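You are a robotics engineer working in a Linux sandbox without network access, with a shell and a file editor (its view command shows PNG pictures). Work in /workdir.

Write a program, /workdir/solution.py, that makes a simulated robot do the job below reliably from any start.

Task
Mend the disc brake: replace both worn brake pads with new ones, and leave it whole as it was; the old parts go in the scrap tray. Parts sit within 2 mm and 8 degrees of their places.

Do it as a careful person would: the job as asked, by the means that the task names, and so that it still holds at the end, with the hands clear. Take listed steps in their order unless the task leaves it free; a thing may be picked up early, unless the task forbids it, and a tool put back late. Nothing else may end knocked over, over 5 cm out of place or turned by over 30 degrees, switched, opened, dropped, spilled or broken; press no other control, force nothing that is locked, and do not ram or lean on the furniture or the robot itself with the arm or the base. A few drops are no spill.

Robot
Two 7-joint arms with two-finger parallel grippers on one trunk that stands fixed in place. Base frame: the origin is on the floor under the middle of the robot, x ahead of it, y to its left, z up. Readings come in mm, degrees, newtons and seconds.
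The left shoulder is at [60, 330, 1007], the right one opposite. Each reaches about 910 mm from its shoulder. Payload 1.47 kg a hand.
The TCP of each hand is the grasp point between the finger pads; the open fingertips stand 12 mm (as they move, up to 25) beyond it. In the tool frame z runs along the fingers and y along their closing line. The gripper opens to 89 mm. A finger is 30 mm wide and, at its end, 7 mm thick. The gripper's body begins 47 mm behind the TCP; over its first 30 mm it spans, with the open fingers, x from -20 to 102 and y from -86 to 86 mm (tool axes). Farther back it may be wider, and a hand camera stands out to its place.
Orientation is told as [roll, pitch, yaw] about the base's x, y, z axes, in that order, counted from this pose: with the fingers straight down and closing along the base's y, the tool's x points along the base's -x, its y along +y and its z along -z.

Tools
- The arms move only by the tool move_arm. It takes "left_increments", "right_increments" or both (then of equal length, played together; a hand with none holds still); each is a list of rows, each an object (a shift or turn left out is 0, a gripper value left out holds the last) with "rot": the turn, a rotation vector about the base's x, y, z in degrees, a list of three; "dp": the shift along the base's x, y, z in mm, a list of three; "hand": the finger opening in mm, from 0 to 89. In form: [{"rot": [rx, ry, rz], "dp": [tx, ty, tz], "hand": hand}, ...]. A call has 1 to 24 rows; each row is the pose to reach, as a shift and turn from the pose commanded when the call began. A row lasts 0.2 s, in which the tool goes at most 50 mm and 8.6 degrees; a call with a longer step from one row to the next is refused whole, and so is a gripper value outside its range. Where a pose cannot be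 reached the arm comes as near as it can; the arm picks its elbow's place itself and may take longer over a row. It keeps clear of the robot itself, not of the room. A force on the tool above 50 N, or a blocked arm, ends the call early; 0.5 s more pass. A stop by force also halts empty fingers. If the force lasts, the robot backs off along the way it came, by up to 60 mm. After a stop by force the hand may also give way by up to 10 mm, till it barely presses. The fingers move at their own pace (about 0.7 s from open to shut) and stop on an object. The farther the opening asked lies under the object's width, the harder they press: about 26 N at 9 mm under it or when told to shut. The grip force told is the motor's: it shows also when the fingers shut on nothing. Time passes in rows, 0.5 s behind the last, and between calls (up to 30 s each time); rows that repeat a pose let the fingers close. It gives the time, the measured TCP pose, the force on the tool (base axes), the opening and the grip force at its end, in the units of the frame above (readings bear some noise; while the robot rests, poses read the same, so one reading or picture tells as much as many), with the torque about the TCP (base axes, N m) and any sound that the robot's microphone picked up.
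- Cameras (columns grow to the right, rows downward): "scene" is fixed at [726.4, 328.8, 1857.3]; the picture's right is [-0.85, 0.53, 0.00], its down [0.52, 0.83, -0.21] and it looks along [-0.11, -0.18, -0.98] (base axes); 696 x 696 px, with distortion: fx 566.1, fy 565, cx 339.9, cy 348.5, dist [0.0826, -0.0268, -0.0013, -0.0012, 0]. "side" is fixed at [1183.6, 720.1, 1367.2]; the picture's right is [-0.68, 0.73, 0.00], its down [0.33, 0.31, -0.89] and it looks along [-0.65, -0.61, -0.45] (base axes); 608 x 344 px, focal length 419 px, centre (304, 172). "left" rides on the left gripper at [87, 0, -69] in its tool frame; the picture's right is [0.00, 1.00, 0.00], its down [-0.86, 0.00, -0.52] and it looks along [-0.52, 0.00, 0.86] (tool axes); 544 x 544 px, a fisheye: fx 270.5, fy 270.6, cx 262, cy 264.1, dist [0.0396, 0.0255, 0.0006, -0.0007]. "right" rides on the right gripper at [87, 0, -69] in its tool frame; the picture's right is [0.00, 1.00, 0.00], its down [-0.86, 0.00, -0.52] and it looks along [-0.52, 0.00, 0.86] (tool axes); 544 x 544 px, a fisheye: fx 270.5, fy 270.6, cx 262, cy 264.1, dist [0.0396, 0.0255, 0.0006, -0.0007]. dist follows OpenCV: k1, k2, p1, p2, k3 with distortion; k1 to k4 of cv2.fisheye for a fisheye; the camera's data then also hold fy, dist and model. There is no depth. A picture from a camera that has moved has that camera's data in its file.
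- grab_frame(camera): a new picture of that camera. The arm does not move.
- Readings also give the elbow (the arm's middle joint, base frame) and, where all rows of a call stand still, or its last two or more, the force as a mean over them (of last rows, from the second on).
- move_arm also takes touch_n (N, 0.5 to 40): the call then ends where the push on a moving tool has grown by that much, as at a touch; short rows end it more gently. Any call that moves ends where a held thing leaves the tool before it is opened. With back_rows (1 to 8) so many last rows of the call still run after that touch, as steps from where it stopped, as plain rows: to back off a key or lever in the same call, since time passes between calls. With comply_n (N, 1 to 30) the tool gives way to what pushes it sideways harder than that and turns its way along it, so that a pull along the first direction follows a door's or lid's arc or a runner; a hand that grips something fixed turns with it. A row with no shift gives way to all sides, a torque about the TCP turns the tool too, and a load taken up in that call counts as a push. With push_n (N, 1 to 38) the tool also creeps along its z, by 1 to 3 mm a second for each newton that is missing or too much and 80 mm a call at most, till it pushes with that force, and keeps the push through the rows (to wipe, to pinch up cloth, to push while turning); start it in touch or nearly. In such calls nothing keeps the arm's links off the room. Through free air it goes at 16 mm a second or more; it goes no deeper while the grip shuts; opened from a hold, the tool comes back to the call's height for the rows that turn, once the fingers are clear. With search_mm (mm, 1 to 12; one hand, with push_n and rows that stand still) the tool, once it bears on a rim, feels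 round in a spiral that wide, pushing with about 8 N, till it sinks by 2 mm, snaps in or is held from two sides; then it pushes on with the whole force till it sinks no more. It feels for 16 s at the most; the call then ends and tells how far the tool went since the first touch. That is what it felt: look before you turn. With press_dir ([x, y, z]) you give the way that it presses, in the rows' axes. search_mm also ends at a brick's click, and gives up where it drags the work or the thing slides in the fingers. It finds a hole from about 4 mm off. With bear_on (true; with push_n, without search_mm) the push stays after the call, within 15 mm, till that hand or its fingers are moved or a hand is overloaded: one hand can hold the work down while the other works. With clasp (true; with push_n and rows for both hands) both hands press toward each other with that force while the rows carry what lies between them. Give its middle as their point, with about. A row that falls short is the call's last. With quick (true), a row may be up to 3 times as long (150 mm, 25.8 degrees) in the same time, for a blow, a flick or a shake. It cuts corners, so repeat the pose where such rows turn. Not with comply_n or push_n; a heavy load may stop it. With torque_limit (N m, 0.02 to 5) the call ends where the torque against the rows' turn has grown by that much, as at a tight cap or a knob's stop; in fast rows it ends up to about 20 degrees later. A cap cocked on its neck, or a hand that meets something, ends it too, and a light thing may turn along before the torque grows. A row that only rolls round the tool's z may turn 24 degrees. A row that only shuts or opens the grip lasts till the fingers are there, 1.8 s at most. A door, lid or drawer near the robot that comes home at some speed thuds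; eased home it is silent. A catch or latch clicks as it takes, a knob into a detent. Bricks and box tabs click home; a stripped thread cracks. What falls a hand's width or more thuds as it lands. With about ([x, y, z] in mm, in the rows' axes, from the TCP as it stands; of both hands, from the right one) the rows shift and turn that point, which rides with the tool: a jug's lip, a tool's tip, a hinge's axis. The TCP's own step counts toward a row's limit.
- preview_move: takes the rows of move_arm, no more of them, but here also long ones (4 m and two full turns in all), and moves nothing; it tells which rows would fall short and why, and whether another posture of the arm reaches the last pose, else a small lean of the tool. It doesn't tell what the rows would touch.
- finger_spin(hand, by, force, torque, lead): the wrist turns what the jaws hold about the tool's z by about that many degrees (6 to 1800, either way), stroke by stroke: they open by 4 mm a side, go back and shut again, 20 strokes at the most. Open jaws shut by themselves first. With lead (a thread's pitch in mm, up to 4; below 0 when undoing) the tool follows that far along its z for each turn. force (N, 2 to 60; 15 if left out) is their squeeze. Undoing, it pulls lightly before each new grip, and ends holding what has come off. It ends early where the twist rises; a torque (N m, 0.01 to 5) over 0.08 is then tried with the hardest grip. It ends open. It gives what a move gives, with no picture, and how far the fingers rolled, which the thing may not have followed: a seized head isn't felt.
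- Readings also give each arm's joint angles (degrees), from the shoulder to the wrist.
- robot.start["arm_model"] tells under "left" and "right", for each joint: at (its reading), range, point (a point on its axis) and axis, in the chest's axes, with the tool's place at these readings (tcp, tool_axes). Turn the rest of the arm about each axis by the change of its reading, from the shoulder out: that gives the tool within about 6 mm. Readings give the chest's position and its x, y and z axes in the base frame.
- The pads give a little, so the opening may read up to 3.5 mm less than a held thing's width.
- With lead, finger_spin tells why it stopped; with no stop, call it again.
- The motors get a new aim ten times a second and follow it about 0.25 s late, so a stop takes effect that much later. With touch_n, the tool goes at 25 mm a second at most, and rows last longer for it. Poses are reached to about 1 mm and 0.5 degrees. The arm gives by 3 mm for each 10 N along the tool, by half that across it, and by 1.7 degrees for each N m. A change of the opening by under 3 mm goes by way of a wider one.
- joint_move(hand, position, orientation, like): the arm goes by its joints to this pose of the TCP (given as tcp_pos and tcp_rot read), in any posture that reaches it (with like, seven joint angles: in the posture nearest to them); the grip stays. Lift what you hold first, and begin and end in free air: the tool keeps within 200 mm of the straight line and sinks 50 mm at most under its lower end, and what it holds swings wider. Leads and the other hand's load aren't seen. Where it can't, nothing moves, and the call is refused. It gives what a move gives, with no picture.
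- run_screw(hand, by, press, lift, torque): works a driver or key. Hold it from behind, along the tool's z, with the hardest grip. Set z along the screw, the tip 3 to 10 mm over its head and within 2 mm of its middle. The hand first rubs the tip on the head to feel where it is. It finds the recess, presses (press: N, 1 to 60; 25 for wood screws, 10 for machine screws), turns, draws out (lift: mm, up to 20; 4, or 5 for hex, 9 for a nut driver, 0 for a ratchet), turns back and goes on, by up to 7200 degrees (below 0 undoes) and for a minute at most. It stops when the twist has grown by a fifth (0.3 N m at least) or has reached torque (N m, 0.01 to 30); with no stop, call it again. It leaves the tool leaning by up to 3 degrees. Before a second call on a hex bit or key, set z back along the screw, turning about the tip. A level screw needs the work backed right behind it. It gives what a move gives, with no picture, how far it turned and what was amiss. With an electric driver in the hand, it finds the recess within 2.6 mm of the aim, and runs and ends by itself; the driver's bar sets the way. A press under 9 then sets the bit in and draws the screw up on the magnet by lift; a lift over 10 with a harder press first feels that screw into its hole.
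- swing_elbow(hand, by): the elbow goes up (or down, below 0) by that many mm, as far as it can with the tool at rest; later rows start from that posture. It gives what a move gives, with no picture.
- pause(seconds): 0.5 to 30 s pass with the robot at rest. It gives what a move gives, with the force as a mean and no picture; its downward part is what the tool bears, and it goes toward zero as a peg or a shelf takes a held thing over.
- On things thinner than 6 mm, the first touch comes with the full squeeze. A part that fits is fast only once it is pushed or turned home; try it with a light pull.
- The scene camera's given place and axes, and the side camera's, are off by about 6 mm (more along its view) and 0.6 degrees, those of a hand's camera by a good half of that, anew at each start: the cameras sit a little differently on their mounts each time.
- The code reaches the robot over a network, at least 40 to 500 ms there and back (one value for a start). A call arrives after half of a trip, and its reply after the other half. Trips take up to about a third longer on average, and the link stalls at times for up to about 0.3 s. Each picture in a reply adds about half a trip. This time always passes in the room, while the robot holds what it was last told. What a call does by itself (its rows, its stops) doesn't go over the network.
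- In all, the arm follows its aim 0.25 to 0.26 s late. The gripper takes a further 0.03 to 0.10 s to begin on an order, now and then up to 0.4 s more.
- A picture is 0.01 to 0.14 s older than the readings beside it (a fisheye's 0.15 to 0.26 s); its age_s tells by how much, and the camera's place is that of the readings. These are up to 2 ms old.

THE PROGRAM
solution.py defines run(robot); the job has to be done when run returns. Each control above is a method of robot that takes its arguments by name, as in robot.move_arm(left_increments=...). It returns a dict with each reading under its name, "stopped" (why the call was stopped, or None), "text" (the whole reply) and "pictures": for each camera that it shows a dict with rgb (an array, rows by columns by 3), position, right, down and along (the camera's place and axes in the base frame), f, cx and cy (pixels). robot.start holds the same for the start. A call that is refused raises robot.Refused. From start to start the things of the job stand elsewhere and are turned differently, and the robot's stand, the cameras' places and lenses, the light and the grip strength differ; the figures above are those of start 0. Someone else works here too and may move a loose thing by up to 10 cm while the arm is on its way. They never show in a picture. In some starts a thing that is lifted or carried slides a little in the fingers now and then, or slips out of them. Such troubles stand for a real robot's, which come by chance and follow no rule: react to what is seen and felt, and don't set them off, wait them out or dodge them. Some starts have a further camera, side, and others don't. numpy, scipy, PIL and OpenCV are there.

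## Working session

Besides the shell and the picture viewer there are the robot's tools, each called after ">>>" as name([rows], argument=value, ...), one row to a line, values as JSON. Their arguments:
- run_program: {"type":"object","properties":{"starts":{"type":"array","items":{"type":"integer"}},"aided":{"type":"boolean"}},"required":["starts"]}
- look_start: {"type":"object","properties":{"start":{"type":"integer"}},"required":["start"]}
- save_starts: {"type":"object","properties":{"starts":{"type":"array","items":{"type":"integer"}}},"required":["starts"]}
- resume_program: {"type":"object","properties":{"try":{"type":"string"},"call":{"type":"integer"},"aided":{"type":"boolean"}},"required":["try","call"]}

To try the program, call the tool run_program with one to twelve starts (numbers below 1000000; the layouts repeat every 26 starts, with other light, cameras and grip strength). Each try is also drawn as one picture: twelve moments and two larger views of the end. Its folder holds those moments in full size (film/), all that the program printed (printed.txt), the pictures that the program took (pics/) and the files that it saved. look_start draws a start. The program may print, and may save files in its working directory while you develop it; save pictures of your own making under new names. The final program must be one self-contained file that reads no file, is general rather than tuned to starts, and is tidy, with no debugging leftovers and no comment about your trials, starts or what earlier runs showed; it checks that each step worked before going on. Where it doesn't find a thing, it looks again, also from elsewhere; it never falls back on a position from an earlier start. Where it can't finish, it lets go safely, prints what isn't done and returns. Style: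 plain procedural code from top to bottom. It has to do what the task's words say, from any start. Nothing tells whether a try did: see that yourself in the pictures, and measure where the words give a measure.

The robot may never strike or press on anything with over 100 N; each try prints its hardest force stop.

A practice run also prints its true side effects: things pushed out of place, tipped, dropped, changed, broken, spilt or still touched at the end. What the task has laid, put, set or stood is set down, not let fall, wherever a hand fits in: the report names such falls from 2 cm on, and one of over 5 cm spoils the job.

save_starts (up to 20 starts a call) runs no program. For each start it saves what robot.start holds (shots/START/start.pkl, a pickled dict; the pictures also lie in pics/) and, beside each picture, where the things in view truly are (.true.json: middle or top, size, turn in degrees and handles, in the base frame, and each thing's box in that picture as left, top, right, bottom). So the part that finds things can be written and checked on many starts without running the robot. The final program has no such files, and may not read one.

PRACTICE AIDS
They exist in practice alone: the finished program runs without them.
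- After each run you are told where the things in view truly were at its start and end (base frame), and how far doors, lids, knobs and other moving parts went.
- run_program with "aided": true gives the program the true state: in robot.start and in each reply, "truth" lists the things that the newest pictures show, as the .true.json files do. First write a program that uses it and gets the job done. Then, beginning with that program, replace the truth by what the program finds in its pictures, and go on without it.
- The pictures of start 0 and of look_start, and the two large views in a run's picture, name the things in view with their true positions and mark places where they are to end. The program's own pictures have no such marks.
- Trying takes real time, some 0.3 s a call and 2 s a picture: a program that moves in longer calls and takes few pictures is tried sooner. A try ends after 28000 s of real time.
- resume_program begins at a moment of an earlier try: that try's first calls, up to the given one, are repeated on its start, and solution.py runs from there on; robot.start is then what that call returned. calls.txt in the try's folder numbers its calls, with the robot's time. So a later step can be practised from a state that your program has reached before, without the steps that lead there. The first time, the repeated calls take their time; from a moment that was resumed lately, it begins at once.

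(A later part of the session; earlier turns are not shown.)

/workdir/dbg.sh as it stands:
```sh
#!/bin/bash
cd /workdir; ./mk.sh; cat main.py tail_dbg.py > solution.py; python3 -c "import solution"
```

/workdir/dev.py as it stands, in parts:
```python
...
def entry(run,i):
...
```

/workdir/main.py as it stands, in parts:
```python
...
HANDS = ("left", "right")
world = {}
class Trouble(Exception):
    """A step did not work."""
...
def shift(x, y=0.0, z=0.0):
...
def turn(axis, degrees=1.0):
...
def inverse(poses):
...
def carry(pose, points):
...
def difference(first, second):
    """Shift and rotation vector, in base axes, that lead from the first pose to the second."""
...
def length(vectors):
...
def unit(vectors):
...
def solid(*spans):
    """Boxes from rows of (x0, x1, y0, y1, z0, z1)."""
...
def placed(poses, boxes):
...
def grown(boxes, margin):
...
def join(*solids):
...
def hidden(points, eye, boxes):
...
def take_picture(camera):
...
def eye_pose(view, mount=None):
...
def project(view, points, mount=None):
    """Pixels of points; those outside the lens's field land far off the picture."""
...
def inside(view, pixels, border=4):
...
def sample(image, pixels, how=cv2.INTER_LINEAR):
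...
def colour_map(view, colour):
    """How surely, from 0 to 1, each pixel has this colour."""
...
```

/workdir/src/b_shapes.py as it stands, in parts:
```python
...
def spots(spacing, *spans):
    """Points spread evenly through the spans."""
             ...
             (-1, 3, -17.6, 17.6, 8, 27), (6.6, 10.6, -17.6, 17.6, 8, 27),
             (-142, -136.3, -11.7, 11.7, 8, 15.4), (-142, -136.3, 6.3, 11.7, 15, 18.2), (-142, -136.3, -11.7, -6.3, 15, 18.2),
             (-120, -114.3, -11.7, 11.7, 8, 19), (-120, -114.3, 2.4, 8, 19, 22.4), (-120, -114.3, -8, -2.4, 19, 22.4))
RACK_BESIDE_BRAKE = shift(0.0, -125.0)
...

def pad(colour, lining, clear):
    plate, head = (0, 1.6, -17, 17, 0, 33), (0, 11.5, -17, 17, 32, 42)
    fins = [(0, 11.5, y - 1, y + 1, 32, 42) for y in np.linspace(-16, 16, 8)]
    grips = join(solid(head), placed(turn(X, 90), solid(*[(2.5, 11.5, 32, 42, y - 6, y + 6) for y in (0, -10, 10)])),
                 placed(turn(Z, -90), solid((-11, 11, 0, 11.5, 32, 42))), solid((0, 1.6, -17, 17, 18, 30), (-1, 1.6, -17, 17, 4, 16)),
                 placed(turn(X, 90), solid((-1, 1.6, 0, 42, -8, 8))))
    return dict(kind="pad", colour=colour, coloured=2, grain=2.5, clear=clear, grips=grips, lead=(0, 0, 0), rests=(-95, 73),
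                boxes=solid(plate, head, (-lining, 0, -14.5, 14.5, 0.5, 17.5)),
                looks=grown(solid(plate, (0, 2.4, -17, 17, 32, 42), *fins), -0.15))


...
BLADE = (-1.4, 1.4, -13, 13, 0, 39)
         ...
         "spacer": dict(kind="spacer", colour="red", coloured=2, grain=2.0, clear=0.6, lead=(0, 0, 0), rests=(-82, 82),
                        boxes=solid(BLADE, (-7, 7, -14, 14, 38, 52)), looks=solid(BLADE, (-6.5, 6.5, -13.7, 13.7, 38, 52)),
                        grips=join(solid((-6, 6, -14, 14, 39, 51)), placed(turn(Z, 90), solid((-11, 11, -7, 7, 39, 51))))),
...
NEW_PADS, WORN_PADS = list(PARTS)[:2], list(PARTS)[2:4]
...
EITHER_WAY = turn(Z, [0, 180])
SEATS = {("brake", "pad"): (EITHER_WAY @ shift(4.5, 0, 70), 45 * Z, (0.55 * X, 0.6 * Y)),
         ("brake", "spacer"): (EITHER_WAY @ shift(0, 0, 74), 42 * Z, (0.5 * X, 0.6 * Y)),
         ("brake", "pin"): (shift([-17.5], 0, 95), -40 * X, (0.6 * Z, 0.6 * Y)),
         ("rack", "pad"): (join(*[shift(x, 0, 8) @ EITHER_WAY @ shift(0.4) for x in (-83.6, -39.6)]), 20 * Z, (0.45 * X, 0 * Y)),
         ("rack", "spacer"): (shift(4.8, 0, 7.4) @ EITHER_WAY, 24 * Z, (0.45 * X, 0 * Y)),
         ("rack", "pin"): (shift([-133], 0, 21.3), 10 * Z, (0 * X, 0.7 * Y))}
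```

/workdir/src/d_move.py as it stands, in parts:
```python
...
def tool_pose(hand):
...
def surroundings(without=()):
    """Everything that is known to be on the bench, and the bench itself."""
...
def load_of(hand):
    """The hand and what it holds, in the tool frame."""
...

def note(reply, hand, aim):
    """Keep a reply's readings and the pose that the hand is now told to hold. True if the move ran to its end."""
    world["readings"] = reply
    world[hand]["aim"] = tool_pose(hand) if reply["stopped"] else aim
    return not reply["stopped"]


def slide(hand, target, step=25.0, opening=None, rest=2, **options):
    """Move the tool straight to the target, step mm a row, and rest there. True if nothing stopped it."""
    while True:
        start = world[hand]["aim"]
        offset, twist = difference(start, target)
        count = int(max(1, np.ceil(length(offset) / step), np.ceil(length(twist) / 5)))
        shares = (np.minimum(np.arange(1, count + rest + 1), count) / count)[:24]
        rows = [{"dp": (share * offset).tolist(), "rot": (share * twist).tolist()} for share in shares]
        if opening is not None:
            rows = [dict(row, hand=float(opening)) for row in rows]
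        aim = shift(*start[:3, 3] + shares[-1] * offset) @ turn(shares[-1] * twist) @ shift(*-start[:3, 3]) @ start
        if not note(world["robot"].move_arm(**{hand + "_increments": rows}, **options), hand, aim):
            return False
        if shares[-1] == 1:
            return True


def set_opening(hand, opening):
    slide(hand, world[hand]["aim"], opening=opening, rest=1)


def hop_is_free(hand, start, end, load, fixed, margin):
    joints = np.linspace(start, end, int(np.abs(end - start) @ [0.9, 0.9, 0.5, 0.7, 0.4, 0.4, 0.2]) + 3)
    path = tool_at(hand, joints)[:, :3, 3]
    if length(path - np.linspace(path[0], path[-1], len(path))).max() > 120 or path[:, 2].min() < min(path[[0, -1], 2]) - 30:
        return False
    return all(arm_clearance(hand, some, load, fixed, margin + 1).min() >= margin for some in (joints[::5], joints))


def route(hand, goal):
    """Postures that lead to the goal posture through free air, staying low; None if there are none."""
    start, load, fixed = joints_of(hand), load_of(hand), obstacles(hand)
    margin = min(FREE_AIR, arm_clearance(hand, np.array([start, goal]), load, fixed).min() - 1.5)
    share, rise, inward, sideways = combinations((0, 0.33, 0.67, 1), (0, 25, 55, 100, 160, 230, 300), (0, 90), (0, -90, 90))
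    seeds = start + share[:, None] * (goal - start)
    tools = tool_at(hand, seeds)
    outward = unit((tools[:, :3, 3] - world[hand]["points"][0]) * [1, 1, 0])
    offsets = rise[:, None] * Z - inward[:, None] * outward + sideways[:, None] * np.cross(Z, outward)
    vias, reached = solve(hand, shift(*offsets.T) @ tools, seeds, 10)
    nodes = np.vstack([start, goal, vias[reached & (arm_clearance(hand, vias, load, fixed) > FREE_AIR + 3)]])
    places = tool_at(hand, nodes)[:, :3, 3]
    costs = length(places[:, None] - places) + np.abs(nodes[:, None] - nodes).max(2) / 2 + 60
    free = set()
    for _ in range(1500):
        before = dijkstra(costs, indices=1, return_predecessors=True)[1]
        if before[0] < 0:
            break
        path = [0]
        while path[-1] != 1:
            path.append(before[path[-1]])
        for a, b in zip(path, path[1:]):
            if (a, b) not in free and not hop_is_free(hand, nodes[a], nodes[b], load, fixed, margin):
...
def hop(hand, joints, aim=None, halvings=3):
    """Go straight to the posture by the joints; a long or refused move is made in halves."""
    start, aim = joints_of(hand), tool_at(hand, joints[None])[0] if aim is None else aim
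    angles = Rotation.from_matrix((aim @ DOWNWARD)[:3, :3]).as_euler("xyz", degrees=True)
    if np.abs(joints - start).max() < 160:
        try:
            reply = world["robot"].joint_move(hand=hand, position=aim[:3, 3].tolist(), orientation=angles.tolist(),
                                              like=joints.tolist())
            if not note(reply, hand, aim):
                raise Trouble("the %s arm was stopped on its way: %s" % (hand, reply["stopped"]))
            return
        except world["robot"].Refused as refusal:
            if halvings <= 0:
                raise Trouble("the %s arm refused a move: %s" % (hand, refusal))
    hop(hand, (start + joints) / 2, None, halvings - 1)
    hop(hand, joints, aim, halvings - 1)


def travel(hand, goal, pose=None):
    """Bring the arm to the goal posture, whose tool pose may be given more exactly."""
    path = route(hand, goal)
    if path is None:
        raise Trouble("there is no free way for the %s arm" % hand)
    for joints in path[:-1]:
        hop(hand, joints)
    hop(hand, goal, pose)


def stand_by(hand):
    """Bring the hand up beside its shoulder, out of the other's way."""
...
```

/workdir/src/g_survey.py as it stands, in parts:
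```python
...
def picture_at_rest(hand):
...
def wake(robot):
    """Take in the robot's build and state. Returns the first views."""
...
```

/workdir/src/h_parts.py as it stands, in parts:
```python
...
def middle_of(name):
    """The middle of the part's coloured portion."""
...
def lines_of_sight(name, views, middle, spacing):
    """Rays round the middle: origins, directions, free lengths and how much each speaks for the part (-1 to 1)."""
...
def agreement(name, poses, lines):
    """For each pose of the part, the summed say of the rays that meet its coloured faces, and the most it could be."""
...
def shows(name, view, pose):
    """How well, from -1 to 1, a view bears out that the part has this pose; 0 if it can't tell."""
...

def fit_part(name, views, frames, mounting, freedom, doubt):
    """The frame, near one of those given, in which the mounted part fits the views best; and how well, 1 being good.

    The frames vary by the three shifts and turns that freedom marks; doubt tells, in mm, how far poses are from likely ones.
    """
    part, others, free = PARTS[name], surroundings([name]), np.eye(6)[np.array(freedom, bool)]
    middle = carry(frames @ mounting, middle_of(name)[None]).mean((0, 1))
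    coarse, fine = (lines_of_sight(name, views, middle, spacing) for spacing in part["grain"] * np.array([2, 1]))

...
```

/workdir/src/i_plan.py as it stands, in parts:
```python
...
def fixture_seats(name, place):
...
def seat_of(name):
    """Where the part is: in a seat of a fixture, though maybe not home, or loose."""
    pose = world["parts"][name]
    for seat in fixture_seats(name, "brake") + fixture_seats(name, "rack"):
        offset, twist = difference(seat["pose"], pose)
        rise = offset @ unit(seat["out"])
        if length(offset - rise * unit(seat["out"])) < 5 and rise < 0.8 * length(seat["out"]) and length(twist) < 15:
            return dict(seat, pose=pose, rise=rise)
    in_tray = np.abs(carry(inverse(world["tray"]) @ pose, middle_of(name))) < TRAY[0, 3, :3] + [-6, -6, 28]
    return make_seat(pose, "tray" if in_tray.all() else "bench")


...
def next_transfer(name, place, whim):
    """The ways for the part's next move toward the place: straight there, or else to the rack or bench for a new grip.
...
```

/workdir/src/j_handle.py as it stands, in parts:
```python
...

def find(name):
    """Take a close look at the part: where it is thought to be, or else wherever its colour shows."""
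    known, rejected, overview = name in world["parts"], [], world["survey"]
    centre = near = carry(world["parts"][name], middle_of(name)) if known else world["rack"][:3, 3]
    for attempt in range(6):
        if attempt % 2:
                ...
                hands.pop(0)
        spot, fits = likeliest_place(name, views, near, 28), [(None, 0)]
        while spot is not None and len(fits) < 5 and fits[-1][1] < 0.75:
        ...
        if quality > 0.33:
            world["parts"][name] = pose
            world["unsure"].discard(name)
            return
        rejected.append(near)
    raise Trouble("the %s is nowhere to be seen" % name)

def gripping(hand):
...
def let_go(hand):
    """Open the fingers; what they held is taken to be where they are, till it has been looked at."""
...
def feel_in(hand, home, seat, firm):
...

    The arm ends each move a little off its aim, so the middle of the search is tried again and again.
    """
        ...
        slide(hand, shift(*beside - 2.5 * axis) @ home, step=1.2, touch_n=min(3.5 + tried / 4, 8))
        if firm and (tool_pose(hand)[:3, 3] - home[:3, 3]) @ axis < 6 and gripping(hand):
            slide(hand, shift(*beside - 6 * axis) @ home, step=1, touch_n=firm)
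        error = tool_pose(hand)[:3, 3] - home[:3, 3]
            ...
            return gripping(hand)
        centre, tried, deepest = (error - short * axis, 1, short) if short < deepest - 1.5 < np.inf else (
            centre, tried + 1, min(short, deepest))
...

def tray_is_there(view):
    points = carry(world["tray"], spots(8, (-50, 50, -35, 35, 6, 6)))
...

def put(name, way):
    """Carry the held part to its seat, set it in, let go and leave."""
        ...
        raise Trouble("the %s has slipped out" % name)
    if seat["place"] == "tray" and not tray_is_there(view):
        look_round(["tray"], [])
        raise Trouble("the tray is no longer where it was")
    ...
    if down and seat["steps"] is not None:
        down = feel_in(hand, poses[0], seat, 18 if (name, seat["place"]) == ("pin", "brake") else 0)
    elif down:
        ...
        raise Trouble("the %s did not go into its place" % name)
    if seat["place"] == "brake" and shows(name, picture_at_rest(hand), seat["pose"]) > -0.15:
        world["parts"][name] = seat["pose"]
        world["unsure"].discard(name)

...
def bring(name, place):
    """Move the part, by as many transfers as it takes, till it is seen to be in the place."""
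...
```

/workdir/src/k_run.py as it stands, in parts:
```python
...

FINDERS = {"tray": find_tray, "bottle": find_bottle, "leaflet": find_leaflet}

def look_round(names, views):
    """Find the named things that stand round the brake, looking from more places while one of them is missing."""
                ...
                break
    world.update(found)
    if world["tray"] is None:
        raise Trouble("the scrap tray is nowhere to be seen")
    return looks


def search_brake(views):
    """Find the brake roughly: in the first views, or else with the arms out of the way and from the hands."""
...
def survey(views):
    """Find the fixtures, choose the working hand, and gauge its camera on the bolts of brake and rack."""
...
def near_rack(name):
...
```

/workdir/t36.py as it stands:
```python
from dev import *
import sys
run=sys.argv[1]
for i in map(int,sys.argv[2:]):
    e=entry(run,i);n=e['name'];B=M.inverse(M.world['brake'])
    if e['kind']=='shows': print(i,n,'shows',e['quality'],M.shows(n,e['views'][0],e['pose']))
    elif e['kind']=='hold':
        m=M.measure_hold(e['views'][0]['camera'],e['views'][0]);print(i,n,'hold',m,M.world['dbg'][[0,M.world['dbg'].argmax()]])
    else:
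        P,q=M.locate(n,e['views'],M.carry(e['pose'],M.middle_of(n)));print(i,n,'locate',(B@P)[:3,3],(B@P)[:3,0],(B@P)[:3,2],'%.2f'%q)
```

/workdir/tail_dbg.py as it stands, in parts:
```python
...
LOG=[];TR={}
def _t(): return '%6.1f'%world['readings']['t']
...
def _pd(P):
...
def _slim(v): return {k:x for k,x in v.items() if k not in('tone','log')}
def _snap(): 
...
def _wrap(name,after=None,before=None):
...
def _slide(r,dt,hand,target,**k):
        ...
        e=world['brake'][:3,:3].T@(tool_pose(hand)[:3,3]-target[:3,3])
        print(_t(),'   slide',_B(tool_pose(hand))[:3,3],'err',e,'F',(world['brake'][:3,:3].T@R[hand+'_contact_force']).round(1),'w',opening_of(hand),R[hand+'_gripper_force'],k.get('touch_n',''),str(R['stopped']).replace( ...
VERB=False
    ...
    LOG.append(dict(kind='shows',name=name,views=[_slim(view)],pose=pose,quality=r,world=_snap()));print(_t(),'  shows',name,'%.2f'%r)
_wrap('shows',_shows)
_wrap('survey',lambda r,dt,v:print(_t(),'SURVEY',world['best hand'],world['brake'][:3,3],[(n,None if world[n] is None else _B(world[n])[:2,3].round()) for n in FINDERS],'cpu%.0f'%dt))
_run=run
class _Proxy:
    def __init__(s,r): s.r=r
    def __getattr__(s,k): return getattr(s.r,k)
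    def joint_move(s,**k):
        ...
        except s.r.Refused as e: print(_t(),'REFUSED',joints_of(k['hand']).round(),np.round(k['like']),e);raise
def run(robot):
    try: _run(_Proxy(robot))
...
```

View /workdir/runs/024_start6/film.png

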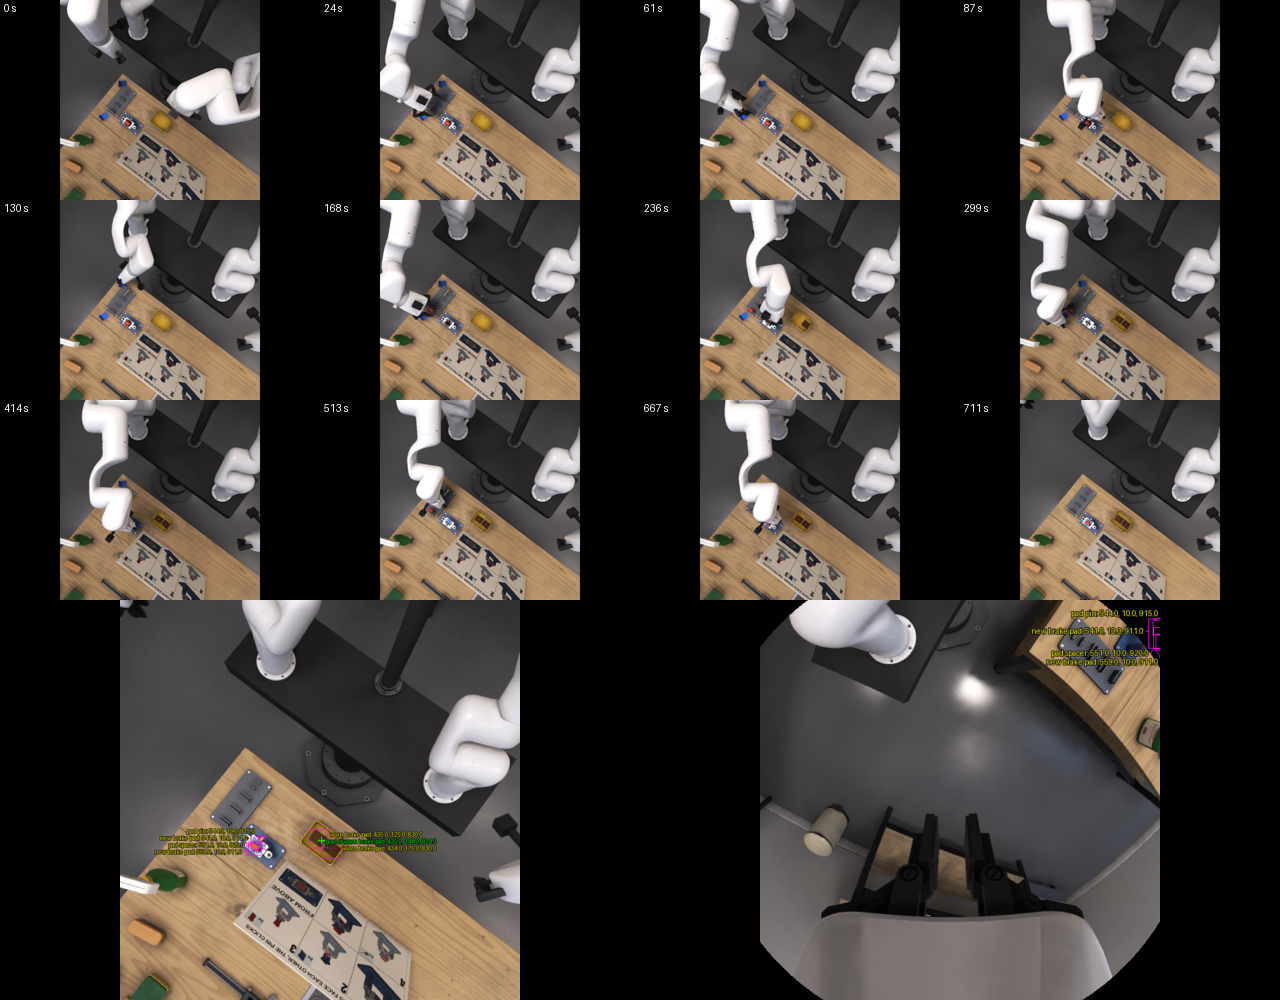

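```bash
cd /workdir; python3 t28.py 024_start6 | tr '|' '\n' | grep -n "" | tail -22 | cut -d: -f2 | tr '\n' '|'; grep -m1 -o "TOUCH.*" runs/024_start6/printed.txt; sed -n '/PLAN pin -> rack/,/PLAN first worn/p' runs/024_start6/printed.txt | sed 's/row \([0-9]*\) (right): TOUCH as much.*/r\1 T/' | cut -c1-150; python3 - <<'E'
import pickle
L=pickle.load(open('/workdir/runs/024_start6/log.pkl','rb'))
print(L['world']['readings']['text'][:1500])
E
```

```text
 13 locate second worn pad 1.28 t281 | 14 shows first new pad 0.83 t294 | 15 hold first new pad 0.99 t316 | 16 locate first new pad 1.06 t340 | 17 shows first new pad 0.91 t349 | 18 hold first new pad 1.13 t367 | 19 locate first new pad 1.03 t394 | 20 shows first new pad 0.97 t402 | 21 hold first new pad 0.69 t414 | 22 shows first new pad 0.42 t437 | 23 shows second new pad 0.97 t446 | 24 hold second new pad 1.04 t462 | 25 locate second new pad 1.01 t501 | 26 shows second new pad 0.97 t508 | 27 hold second new pad 0.67 t524 | 28 shows second new pad 0.21 t546 | 29 shows spacer 0.85 t555 | 30 hold spacer 0.99 t568 | 31 shows spacer 0.77 t586 | 32 shows pin 0.57 t592 | 33 hold pin 0.71 t603 | 34 shows pin 0.53 t705|TOUCH as much as was asked; the commanded pose now lies on the row's line,
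  77.1 PLAN pin -> rack right g0 th0f b2 a10 [-132.97 -124.98   21.3 ] x[ 1. -0.  0.] z[0. 0. 1.] cpu0
  85.3   shows pin 0.79
  93.5    slide [-33.35   0.45 117.84] err [0.15 0.45 0.06] F [-1.8 -2.4  0. ] w 11.4 28.1  
  95.8    slide [-72.65  -0.53 117.74] err [ 0.85 -0.53 -0.04] F [-0.3  0.2  0.3] w 10.8 28.0 20  heard: pop
 100.0   hold pin [-0.   -0.82  0.44] rot0.0 lead [-0.    0.82 -0.44] q0.73 q0 0.71 cpu1
 106.3    slide [-148.42 -125.27   45.14] err [ 0.21 -0.3   3.3 ] F [0.8 0.1 0.2] w 10.8 27.8 3.5 r11 T
 121.9   locate pin [-132.67 -124.66   20.46] x[ 1.   -0.01 -0.01] z[ 0.01 -0.01  1.  ] q0.78 cpu6
 121.9 PLAN spacer -> rack right g0 th0f b4 a0 [   4.83 -125.09    7.4 ] x[ 1. -0.  0.] z[0. 0. 1.] cpu0
 133.6   shows spacer 0.93
 141.9    slide [  0.65   0.41 140.34] err [0.65 0.41 0.27] F [ 0.9 -0.2  1.5] w 28.0 27.9  
 149.5   hold spacer [ 0.45 -0.28 -0.05] rot-0.7 lead [-0.1   0.28  0.06] q1.06 q0 1.01 cpu1
 157.1    slide [   5.29 -126.08   74.54] err [-0.19 -0.99  3.6 ] F [ 0.3  0.5 -0.2] w 28.0 27.6 3.5 r23 T
 173.2   locate spacer [   5.15 -125.17    8.32] x[ 1.   -0.01  0.  ] z[-0.   -0.01  1.  ] q0.76 cpu2
 173.2 PLAN first worn pad -> tray right g0 th15f b10 a-7 [-116.74  178.16    4.62] x[-0.01  0.5   0.87] z[ 0.02 -0.87  0.5 ] cpu1
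t: 710.7
left_tcp_pos: [290.2, 439.9, 1195.0]
left_tcp_rot: [0.0, 0.1, 60.0]
left_contact_force: [0.4, -0.6, 0.6]
left_wrist_torque: [0.01, 0.0, -0.03]
left_gripper_width: 88.7
left_gripper_force: 0.0
left_joint angles: [-21.1, -36.0, -2.4, 110.4, -1.4, 105.7, -143.4]
left_elbow: [-64.3, 284.5, 1274.7]
right_tcp_pos: [290.1, -439.8, 1194.8]
right_tcp_rot: [0.3, 0.0, -60.2]
right_contact_force: [1.0, -0.1, 0.6]
right_wrist_torque: [-0.01, 0.03, 0.0]
right_gripper_width: 17.5
right_gripper_force: 0.0
right_joint angles: [-22.1, -36.2, -1.9, 110.5, -1.0, 105.5, -143.7]
right_elbow: [-61.7, -282.8, 1276.0]
chest position: [0.0, 0.1, 1006.9]
chest axes: [[1.0, -0.0001, 0.0], [0.0001, 1.0, 0.0], [0.0, 0.0, 1.0]]
```

```bash
cd /workdir; python3 t28.py 024_start6 18 21 27 22 28 30 31 34; grep -a -m2 -o "the commanded pose.*" -r runs/0{0,1}*/printed.txt | head -3
```

```text
runs/004_start15/printed.txt:the commanded pose is now the measured one
runs/004_start15/printed.txt:the commanded pose is now the measured one
runs/005_start9/printed.txt:the commanded pose now lies on the row's line, as far along as the tool got
```

View /workdir/v/a.png

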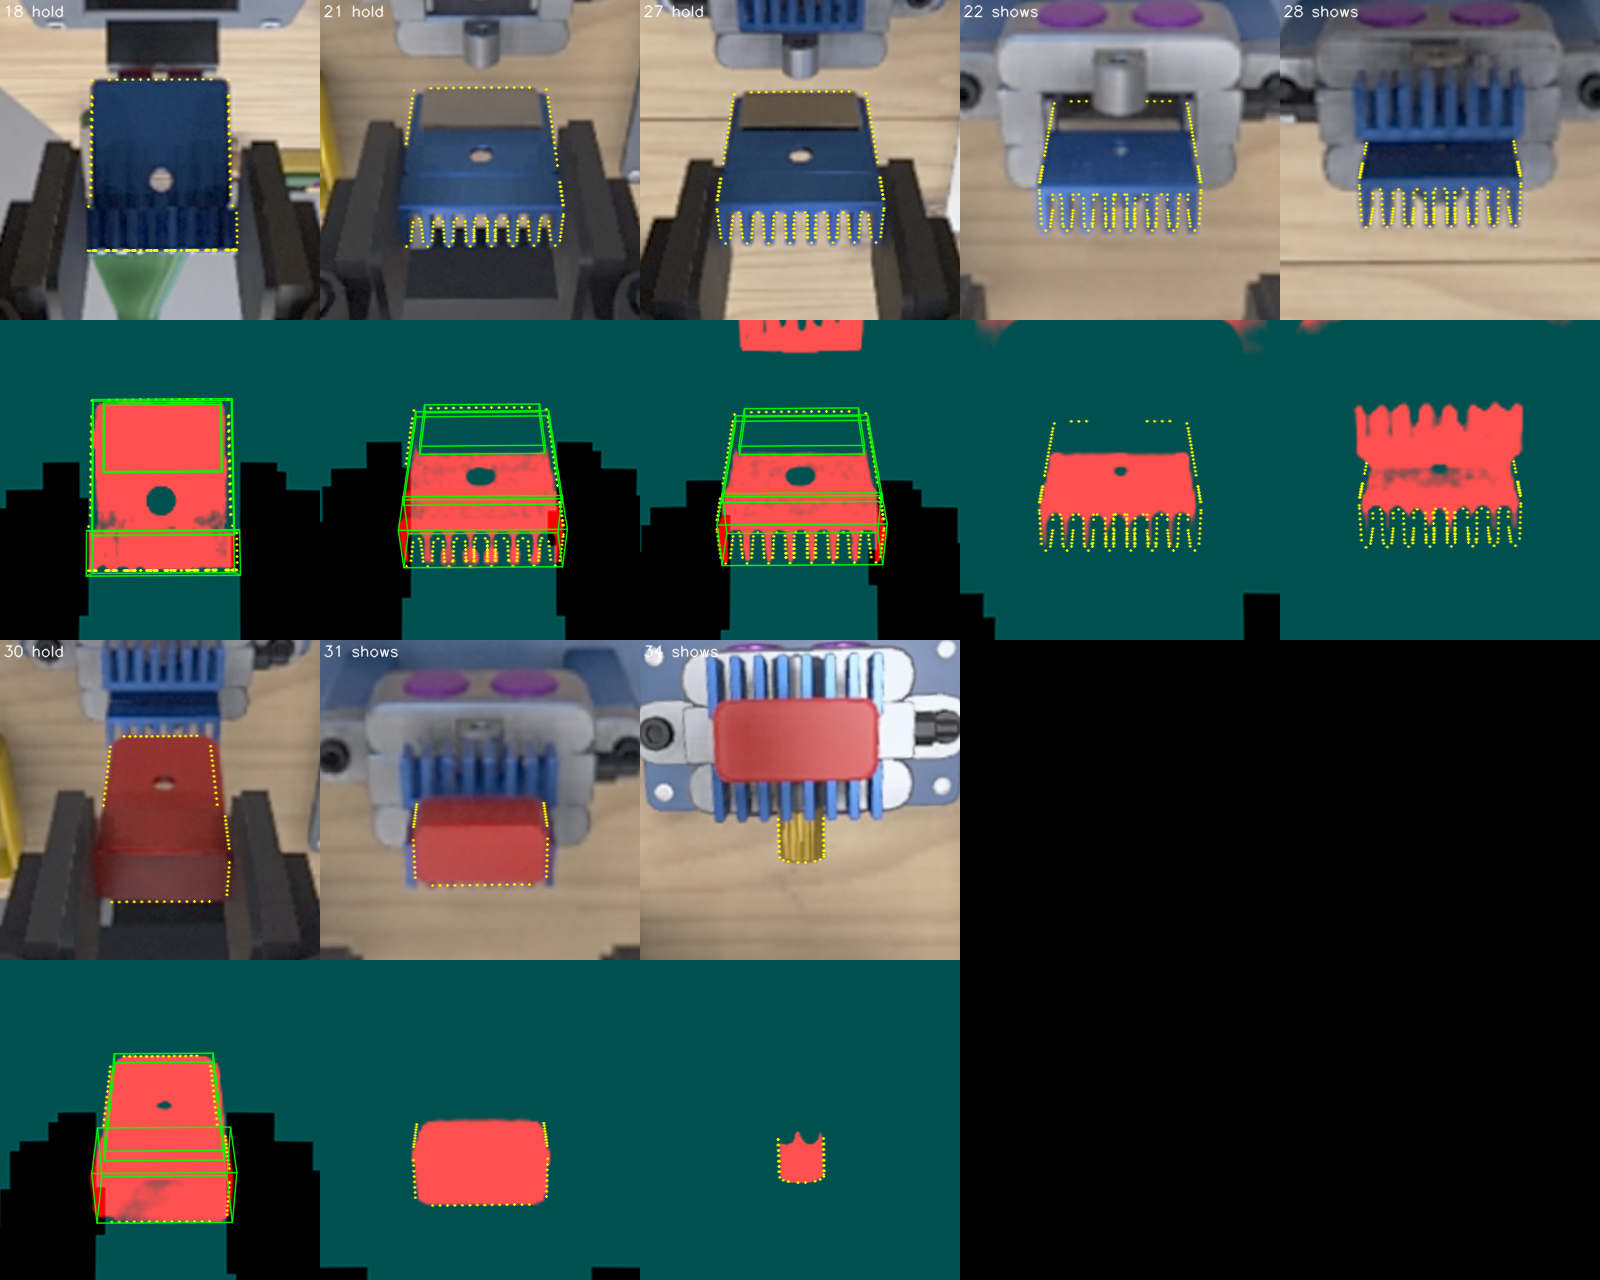

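```bash
cd /workdir; python3 - <<'E'
p='src/b_shapes.py';s=open(p).read()
s=s.replace("def pad(colour, lining, clear):\n    plate, head = (0, 1.6, -17, 17, 0, 33), (0, 11.5, -17, 17, 32, 42)","def pad(colour, thickness, clear):\n    plate, head, lining = (0, 1.6, -17, 17, 0, 33), (0, 11.5, -17, 17, 32, 42), (-thickness, 1, -14.5, 14.5, 1.5, 17.5)")
s=s.replace("""boxes=solid(plate, head, (-lining, 0, -14.5, 14.5, 0.5, 17.5)),
                looks=grown(solid(plate, (0, 2.4""","""boxes=solid(plate, head, lining), looks=grown(solid(plate, lining, (0, 2.4""")
s=s.replace("shift(4.5, 0, 70), 45 * Z","shift(4.2, 0, 70), 45 * Z").replace("shift(4.8, 0, 7.4)","shift(4.8, 0, 8.1)").replace("shift([-133], 0, 21.3)","shift([-133], 0, 22.1)")
s=s.replace("shift(x, 0, 8) @ EITHER_WAY @ shift(0.4)","shift(x, 0, 8.3) @ EITHER_WAY @ shift(0.4)")
s=s.replace("(-142, -136.3, -11.7, 11.7, 8, 15.4)","(-142, -136.3, -11.7, 11.7, 8, 16.4)").replace("(-120, -114.3, -11.7, 11.7, 8, 19)","(-120, -114.3, -11.7, 11.7, 8, 19.8)")
s=s.replace("looks=solid(BLADE, (-6.5, 6.5, -13.7, 13.7, 38, 52))","looks=solid(BLADE, (-6.5, 6.5, -13.7, 13.7, 37.8, 51.7))")
open(p,'w').write(s)

p='src/d_move.py';s=open(p).read()
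a=s.index('def note');b=s.index('def set_opening')
s=s[:a]+'''def slide(hand, target, step=25.0, opening=None, rest=2, **options):
    """Move the tool straight to the target, step mm a row, and rest there. True if nothing stopped it."""
    while True:
        start = world[hand]["aim"]
        offset, twist = difference(start, target)
        count = int(max(1, np.ceil(length(offset) / step), np.ceil(length(twist) / 5)))
        shares = (np.minimum(np.arange(1, count + rest + 1), count) / count)[:24]
        rows = [{"dp": (share * offset).tolist(), "rot": (share * twist).tolist()} for share in shares]
        if opening is not None:
            rows = [dict(row, hand=float(opening)) for row in rows]
        world["readings"] = world["robot"].move_arm(**{hand + "_increments": rows}, **options)
        stopped, share = world["readings"]["stopped"], shares[-1]
        if stopped:
            share = np.clip(difference(start, tool_pose(hand))[0] @ offset / (offset @ offset + 1e-9), 0, share)
        world[hand]["aim"] = shift(*start[:3, 3] + share * offset) @ turn(share * twist) @ shift(*-start[:3, 3]) @ start
        if stopped and "row's line" not in stopped:
            world[hand]["aim"] = tool_pose(hand)
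        if stopped or share == 1:
            return not stopped


'''+s[b:]
s=s.replace('''            reply = world["robot"].joint_move(hand=hand, position=aim[:3, 3].tolist(), orientation=angles.tolist(),
                                              like=joints.tolist())
            if not note(reply, hand, aim):
                raise Trouble("the %s arm was stopped on its way: %s" % (hand, reply["stopped"]))
            return
''','''            reply = world["readings"] = world["robot"].joint_move(hand=hand, position=aim[:3, 3].tolist(),
                                                                  orientation=angles.tolist(), like=joints.tolist())
            world[hand]["aim"] = tool_pose(hand) if reply["stopped"] else aim
            if reply["stopped"]:
                raise Trouble("the %s arm was stopped on its way: %s" % (hand, reply["stopped"]))
            return
''')
s=s.replace('''def hop_is_free(hand, start, end, load, fixed, margin):''','''def hop_is_free(hand, start, end, load, fixed, margin, bow):''').replace(".max() > 120 or",".max() > bow or")
s=s.replace('''def route(hand, goal):
    """Postures that lead to the goal posture through free air, staying low; None if there are none."""''','''def route(hand, goal, bow=120):
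    """Postures that lead to the goal posture through free air, low and within bow of straight lines; or None.

    A load is kept over the bench round the fixtures, as far as it can be.
    """''')
s=s.replace('''    free = set()
''','''    if world[hand]["holds"]:
        costs += 3 * length(np.maximum([-140, -160] - carry(inverse(world["brake"]), places)[:, :2], 0))
    free = set()
''').replace("load, fixed, margin):\n                costs","load, fixed, margin, bow):\n                costs")
s=s.replace('''    path = route(hand, goal)
    if path is None:
        raise''','''    path = route(hand, goal, 35) if world[hand]["holds"] else None
    path = route(hand, goal) if path is None else path
    if path is None:
        raise''')
open(p,'w').write(s)

p='src/h_parts.py';s=open(p).read()
s=s.replace('''def fit_part(''','''def stands_out(name, view, seat):
    """How far, by the view, the part stands out of a seat; infinite if it doesn't show there."""
    rises, lines = np.arange(-3, 25, 0.5), lines_of_sight(name, [view], carry(seat["pose"], middle_of(name)), 1.2)
    totals = agreement(name, shift(*np.outer(unit(seat["out"]), rises)) @ seat["pose"], lines)[0]
    return rises[totals.argmax()] if totals.max() > 20 else np.inf


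def fit_part(''')
open(p,'w').write(s)

p='src/j_handle.py';s=open(p).read()
a=s.index('def tray_is_there');b=s.index('def put(');s=s[:a]+s[b:]
s=s.replace('''def find(name):''','''def tray_has_moved(view):
    """Whether the view shows bare bench where the tray should be."""
    points = carry(world["tray"], spots(8, (-50, 50, -35, 35, 6, 6)))
    pixels = project(view, points)
    in_the_way = join(surroundings(["tray"]), placed(view["tool"], load_of(view["camera"])))
    shown = inside(view, pixels) * sample(view["free"], pixels) * ~hidden(points, eye_pose(view)[:3, 3], grown(in_the_way, 3))
    return shown @ sample(colour_map(view, "wood"), pixels) > 0.1 * shown.sum() + 3


def follow_tray():
    """Find the tray anew; what lay in it has gone along."""
    before, contents = world["tray"], [name for name in world["parts"] if seat_of(name)["place"] == "tray"]
    look_round(["tray"], [take_picture("scene")])
    move = max(world["tray"] @ EITHER_WAY @ inverse(before), key=lambda move: move[0, 0])
    world["parts"].update({name: move @ world["parts"][name] for name in contents})


def take_in(name, pose):
    """Note the part's pose as it was seen, but for what its seat settles better than pictures do."""
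    world["parts"][name] = pose
    world["unsure"].discard(name)
    seat = seat_of(name)
    if abs(seat.get("rise", np.inf)) < 2.5:
        if seat["place"] == "brake":
            world["parts"][name] = seat["home"]
        elif name == "pin":
            world["parts"][name] = seat["home"] @ shift((inverse(seat["home"]) @ pose)[0, 3])
        else:
            world["parts"][name] = shift(0, 0, -seat["rise"]) @ pose


def find(name):''')
s=s.replace('''        spot, fits = likeliest''','''        if any(tray_has_moved(view) for view in views):
            follow_tray()
        spot, fits = likeliest''')
s=s.replace('''            world["parts"][name] = pose
            world["unsure"].discard(name)
            return
        rejected''','''            return take_in(name, pose)
        rejected''')
s=s.replace('''not tray_is_there(view):
        look_round(["tray"], [])''','''tray_has_moved(view):
        follow_tray()''')
s=s.replace('''shows(name, picture_at_rest(hand), seat["pose"]) > -0.15:
        world["parts"][name] = seat["pose"]
        world["unsure"].discard(name)''','''abs(stands_out(name, picture_at_rest(hand), seat)) < 2.5:
        take_in(name, seat["pose"])''')
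s=s.replace('''        if firm and (tool_pose(hand)[:3, 3] - home[:3, 3]) @ axis < 6 and gripping(hand):
            slide(hand, shift(*beside - 6 * axis) @ home, step=1, touch_n=firm)''','''        if firm and (tool_pose(hand)[:3, 3] - home[:3, 3]) @ axis < 30 and gripping(hand):
            slide(hand, shift(*beside - 5 * axis) @ home, step=1.2, touch_n=min(12 + tried, 20))''')
s=s.replace('''The arm ends each move a little off its aim, so the middle of the search is tried again and again.''','''The arm ends each move a little off its aim, so the middle of the search is tried again and again. A firm push is for
    the pin: once its tip is in the first hole, it has to line the others up and snap into its catch.''')
s=s.replace('''18 if (name, seat["place"]) == ("pin", "brake") else 0)''','''firm=(name, seat["place"]) == ("pin", "brake"))''')
s=s.replace("(error - short * axis, 1, short) if short < deepest - 1.5 < np.inf","((beside + error - short * axis) / 2, 1, short) if short < deepest - 1.5 < np.inf")
open(p,'w').write(s)

p='src/i_plan.py';s=open(p).read()
s=s.replace('return dict(seat, pose=pose, rise=rise)','return dict(seat, home=seat["pose"], pose=pose, rise=rise)')
open(p,'w').write(s)

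p='src/k_run.py';s=open(p).read()
a=s.index('FINDERS =');b=s.index('def search_brake')
lr=s[a:b];s=s[:a].rstrip('\n')+'\n\n'+s[b:]
lr=lr.replace('''    world.update(found)
    if world["tray"] is None:
        raise Trouble("the scrap tray is nowhere to be seen")
''','''    if found["tray"] is None:
        raise Trouble("the scrap tray is nowhere to be seen")
    world.update(found)
''')
a=s.index('def run(robot)')
s=s[:a]+'''def set_down(hand):
    """Be rid of what the hand holds: in the rack, on the bench, or else on whatever is below."""
    name = world[hand]["holds"]
    for place in ("rack", "bench", "bench"):
        try:
            if world[hand]["holds"]:
                put(name, next_transfer(name, place, 1)[1])
        except Trouble as trouble:
            print("Setback:", trouble)
    if world[hand]["holds"]:
        above = world[hand]["aim"]
        slide(hand, shift(0, 0, world["bench"] - above[2, 3]) @ above, step=4, touch_n=3)
        let_go(hand)
        slide(hand, above, step=4, touch_n=10)


def clear_hands():
    for hand in HANDS:
        set_down(hand)
    for _ in range(3):
        try:
            return stand_by(world["hand"] or "right")
        except Trouble as trouble:
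            print("Setback:", trouble)
            slide(world["hand"] or "right", shift(0, 0, 40) @ world[world["hand"] or "right"]["aim"], step=5, touch_n=8)


def run(robot):
    steps = [("pin", "rack"), ("spacer", "rack"), *[(name, "tray") for name in WORN_PADS],
             *[(name, "brake") for name in NEW_PADS], ("spacer", "brake"), ("pin", "brake")]
    try:
        survey(wake(robot))
        for name in NEW_PADS:
            find(name)
        for name in NEW_PADS:
            if near_rack(name):
                bring(name, "rack")
        while steps:
            try:
                bring(*steps[0])
            except Trouble as trouble:
                if [name for name, _ in steps[:2]] != NEW_PADS:
                    raise
                print("Setback:", trouble)
                set_down(world["hand"])
                steps[:2] = steps[1::-1]
            else:
                steps.pop(0)
        print("The brake has its new pads, and the worn ones are in the scrap tray.")
    except Trouble as trouble:
        print("Gave up:", trouble)
        print("Not done:", ", ".join("%s to the %s" % step for step in steps))
    clear_hands()
'''
open(p,'w').write(s)
p='src/g_survey.py';s=open(p).read()
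s=s.rstrip('\n')+'\n\n\n'+lr.rstrip('\n')+'\n'
open(p,'w').write(s)
p='tail_dbg.py';s=open(p).read()
s=s.replace("_wrap('shows',_shows)","""_wrap('shows',_shows)
def _so(r,dt,name,view,seat):
    LOG.append(dict(kind='out',name=name,views=[_slim(view)],pose=seat['pose'],quality=r,world=_snap()));print(_t(),'  stands out',name,r)
_wrap('stands_out',_so)
_wrap('follow_tray',lambda r,dt:print(_t(),'TRAY MOVED',_pd(world['tray'])))""")
s=s.replace("""str(R['stopped']).replace('the force on the tool changed by','TOUCH').replace('stopped in ','').replace(' hand)',')')[:90]""","""('T' if "row's line" in R['stopped'] else R['stopped'][:200])""")
open(p,'w').write(s)
E
./dbg.sh; python3 t36.py 024_start6 18 21 27 30 33 19 25; cat > t38.py <<'E'
from dev import *
for i in (22,28,31,34):
    e=entry('024_start6',i);n=e['name'];s=min(M.fixture_seats(n,'brake'),key=lambda s:np.abs(s['pose']-e['pose']).sum())
    print(n,[M.stands_out(n,e['views'][0],dict(s,pose=M.shift(*-d*M.unit(s['out']))@s['pose'])) for d in (0,2,4,8)])
E
python3 t38.py
```

```text
18 first new pad hold 0.0 [0.96 1.07]
21 first new pad hold 0.0 [0.83 0.83]
27 second new pad hold 0.0 [0.76 0.77]
30 spacer hold 0.0 [0.96 0.98]
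33 pin hold 0.0 [0.71 0.72]
19 first new pad locate [ -38.94 -125.3     8.36] [-1.   -0.   -0.07] [-0.07  0.    1.  ] 1.04
25 second new pad locate [ -39.91 -124.96    8.15] [-1.   -0.   -0.04] [-0.04  0.    1.  ] 1.00
first new pad [np.float64(0.5), np.float64(0.5), np.float64(3.0), np.float64(9.0)]
second new pad [np.float64(-3.0), np.float64(-2.5), np.float64(-2.0), np.float64(-1.5)]
spacer [np.float64(0.0), np.float64(2.5), np.float64(1.5), np.float64(8.0)]
pin [np.float64(-0.5), np.float64(1.5), np.float64(3.5), np.float64(7.5)]
```

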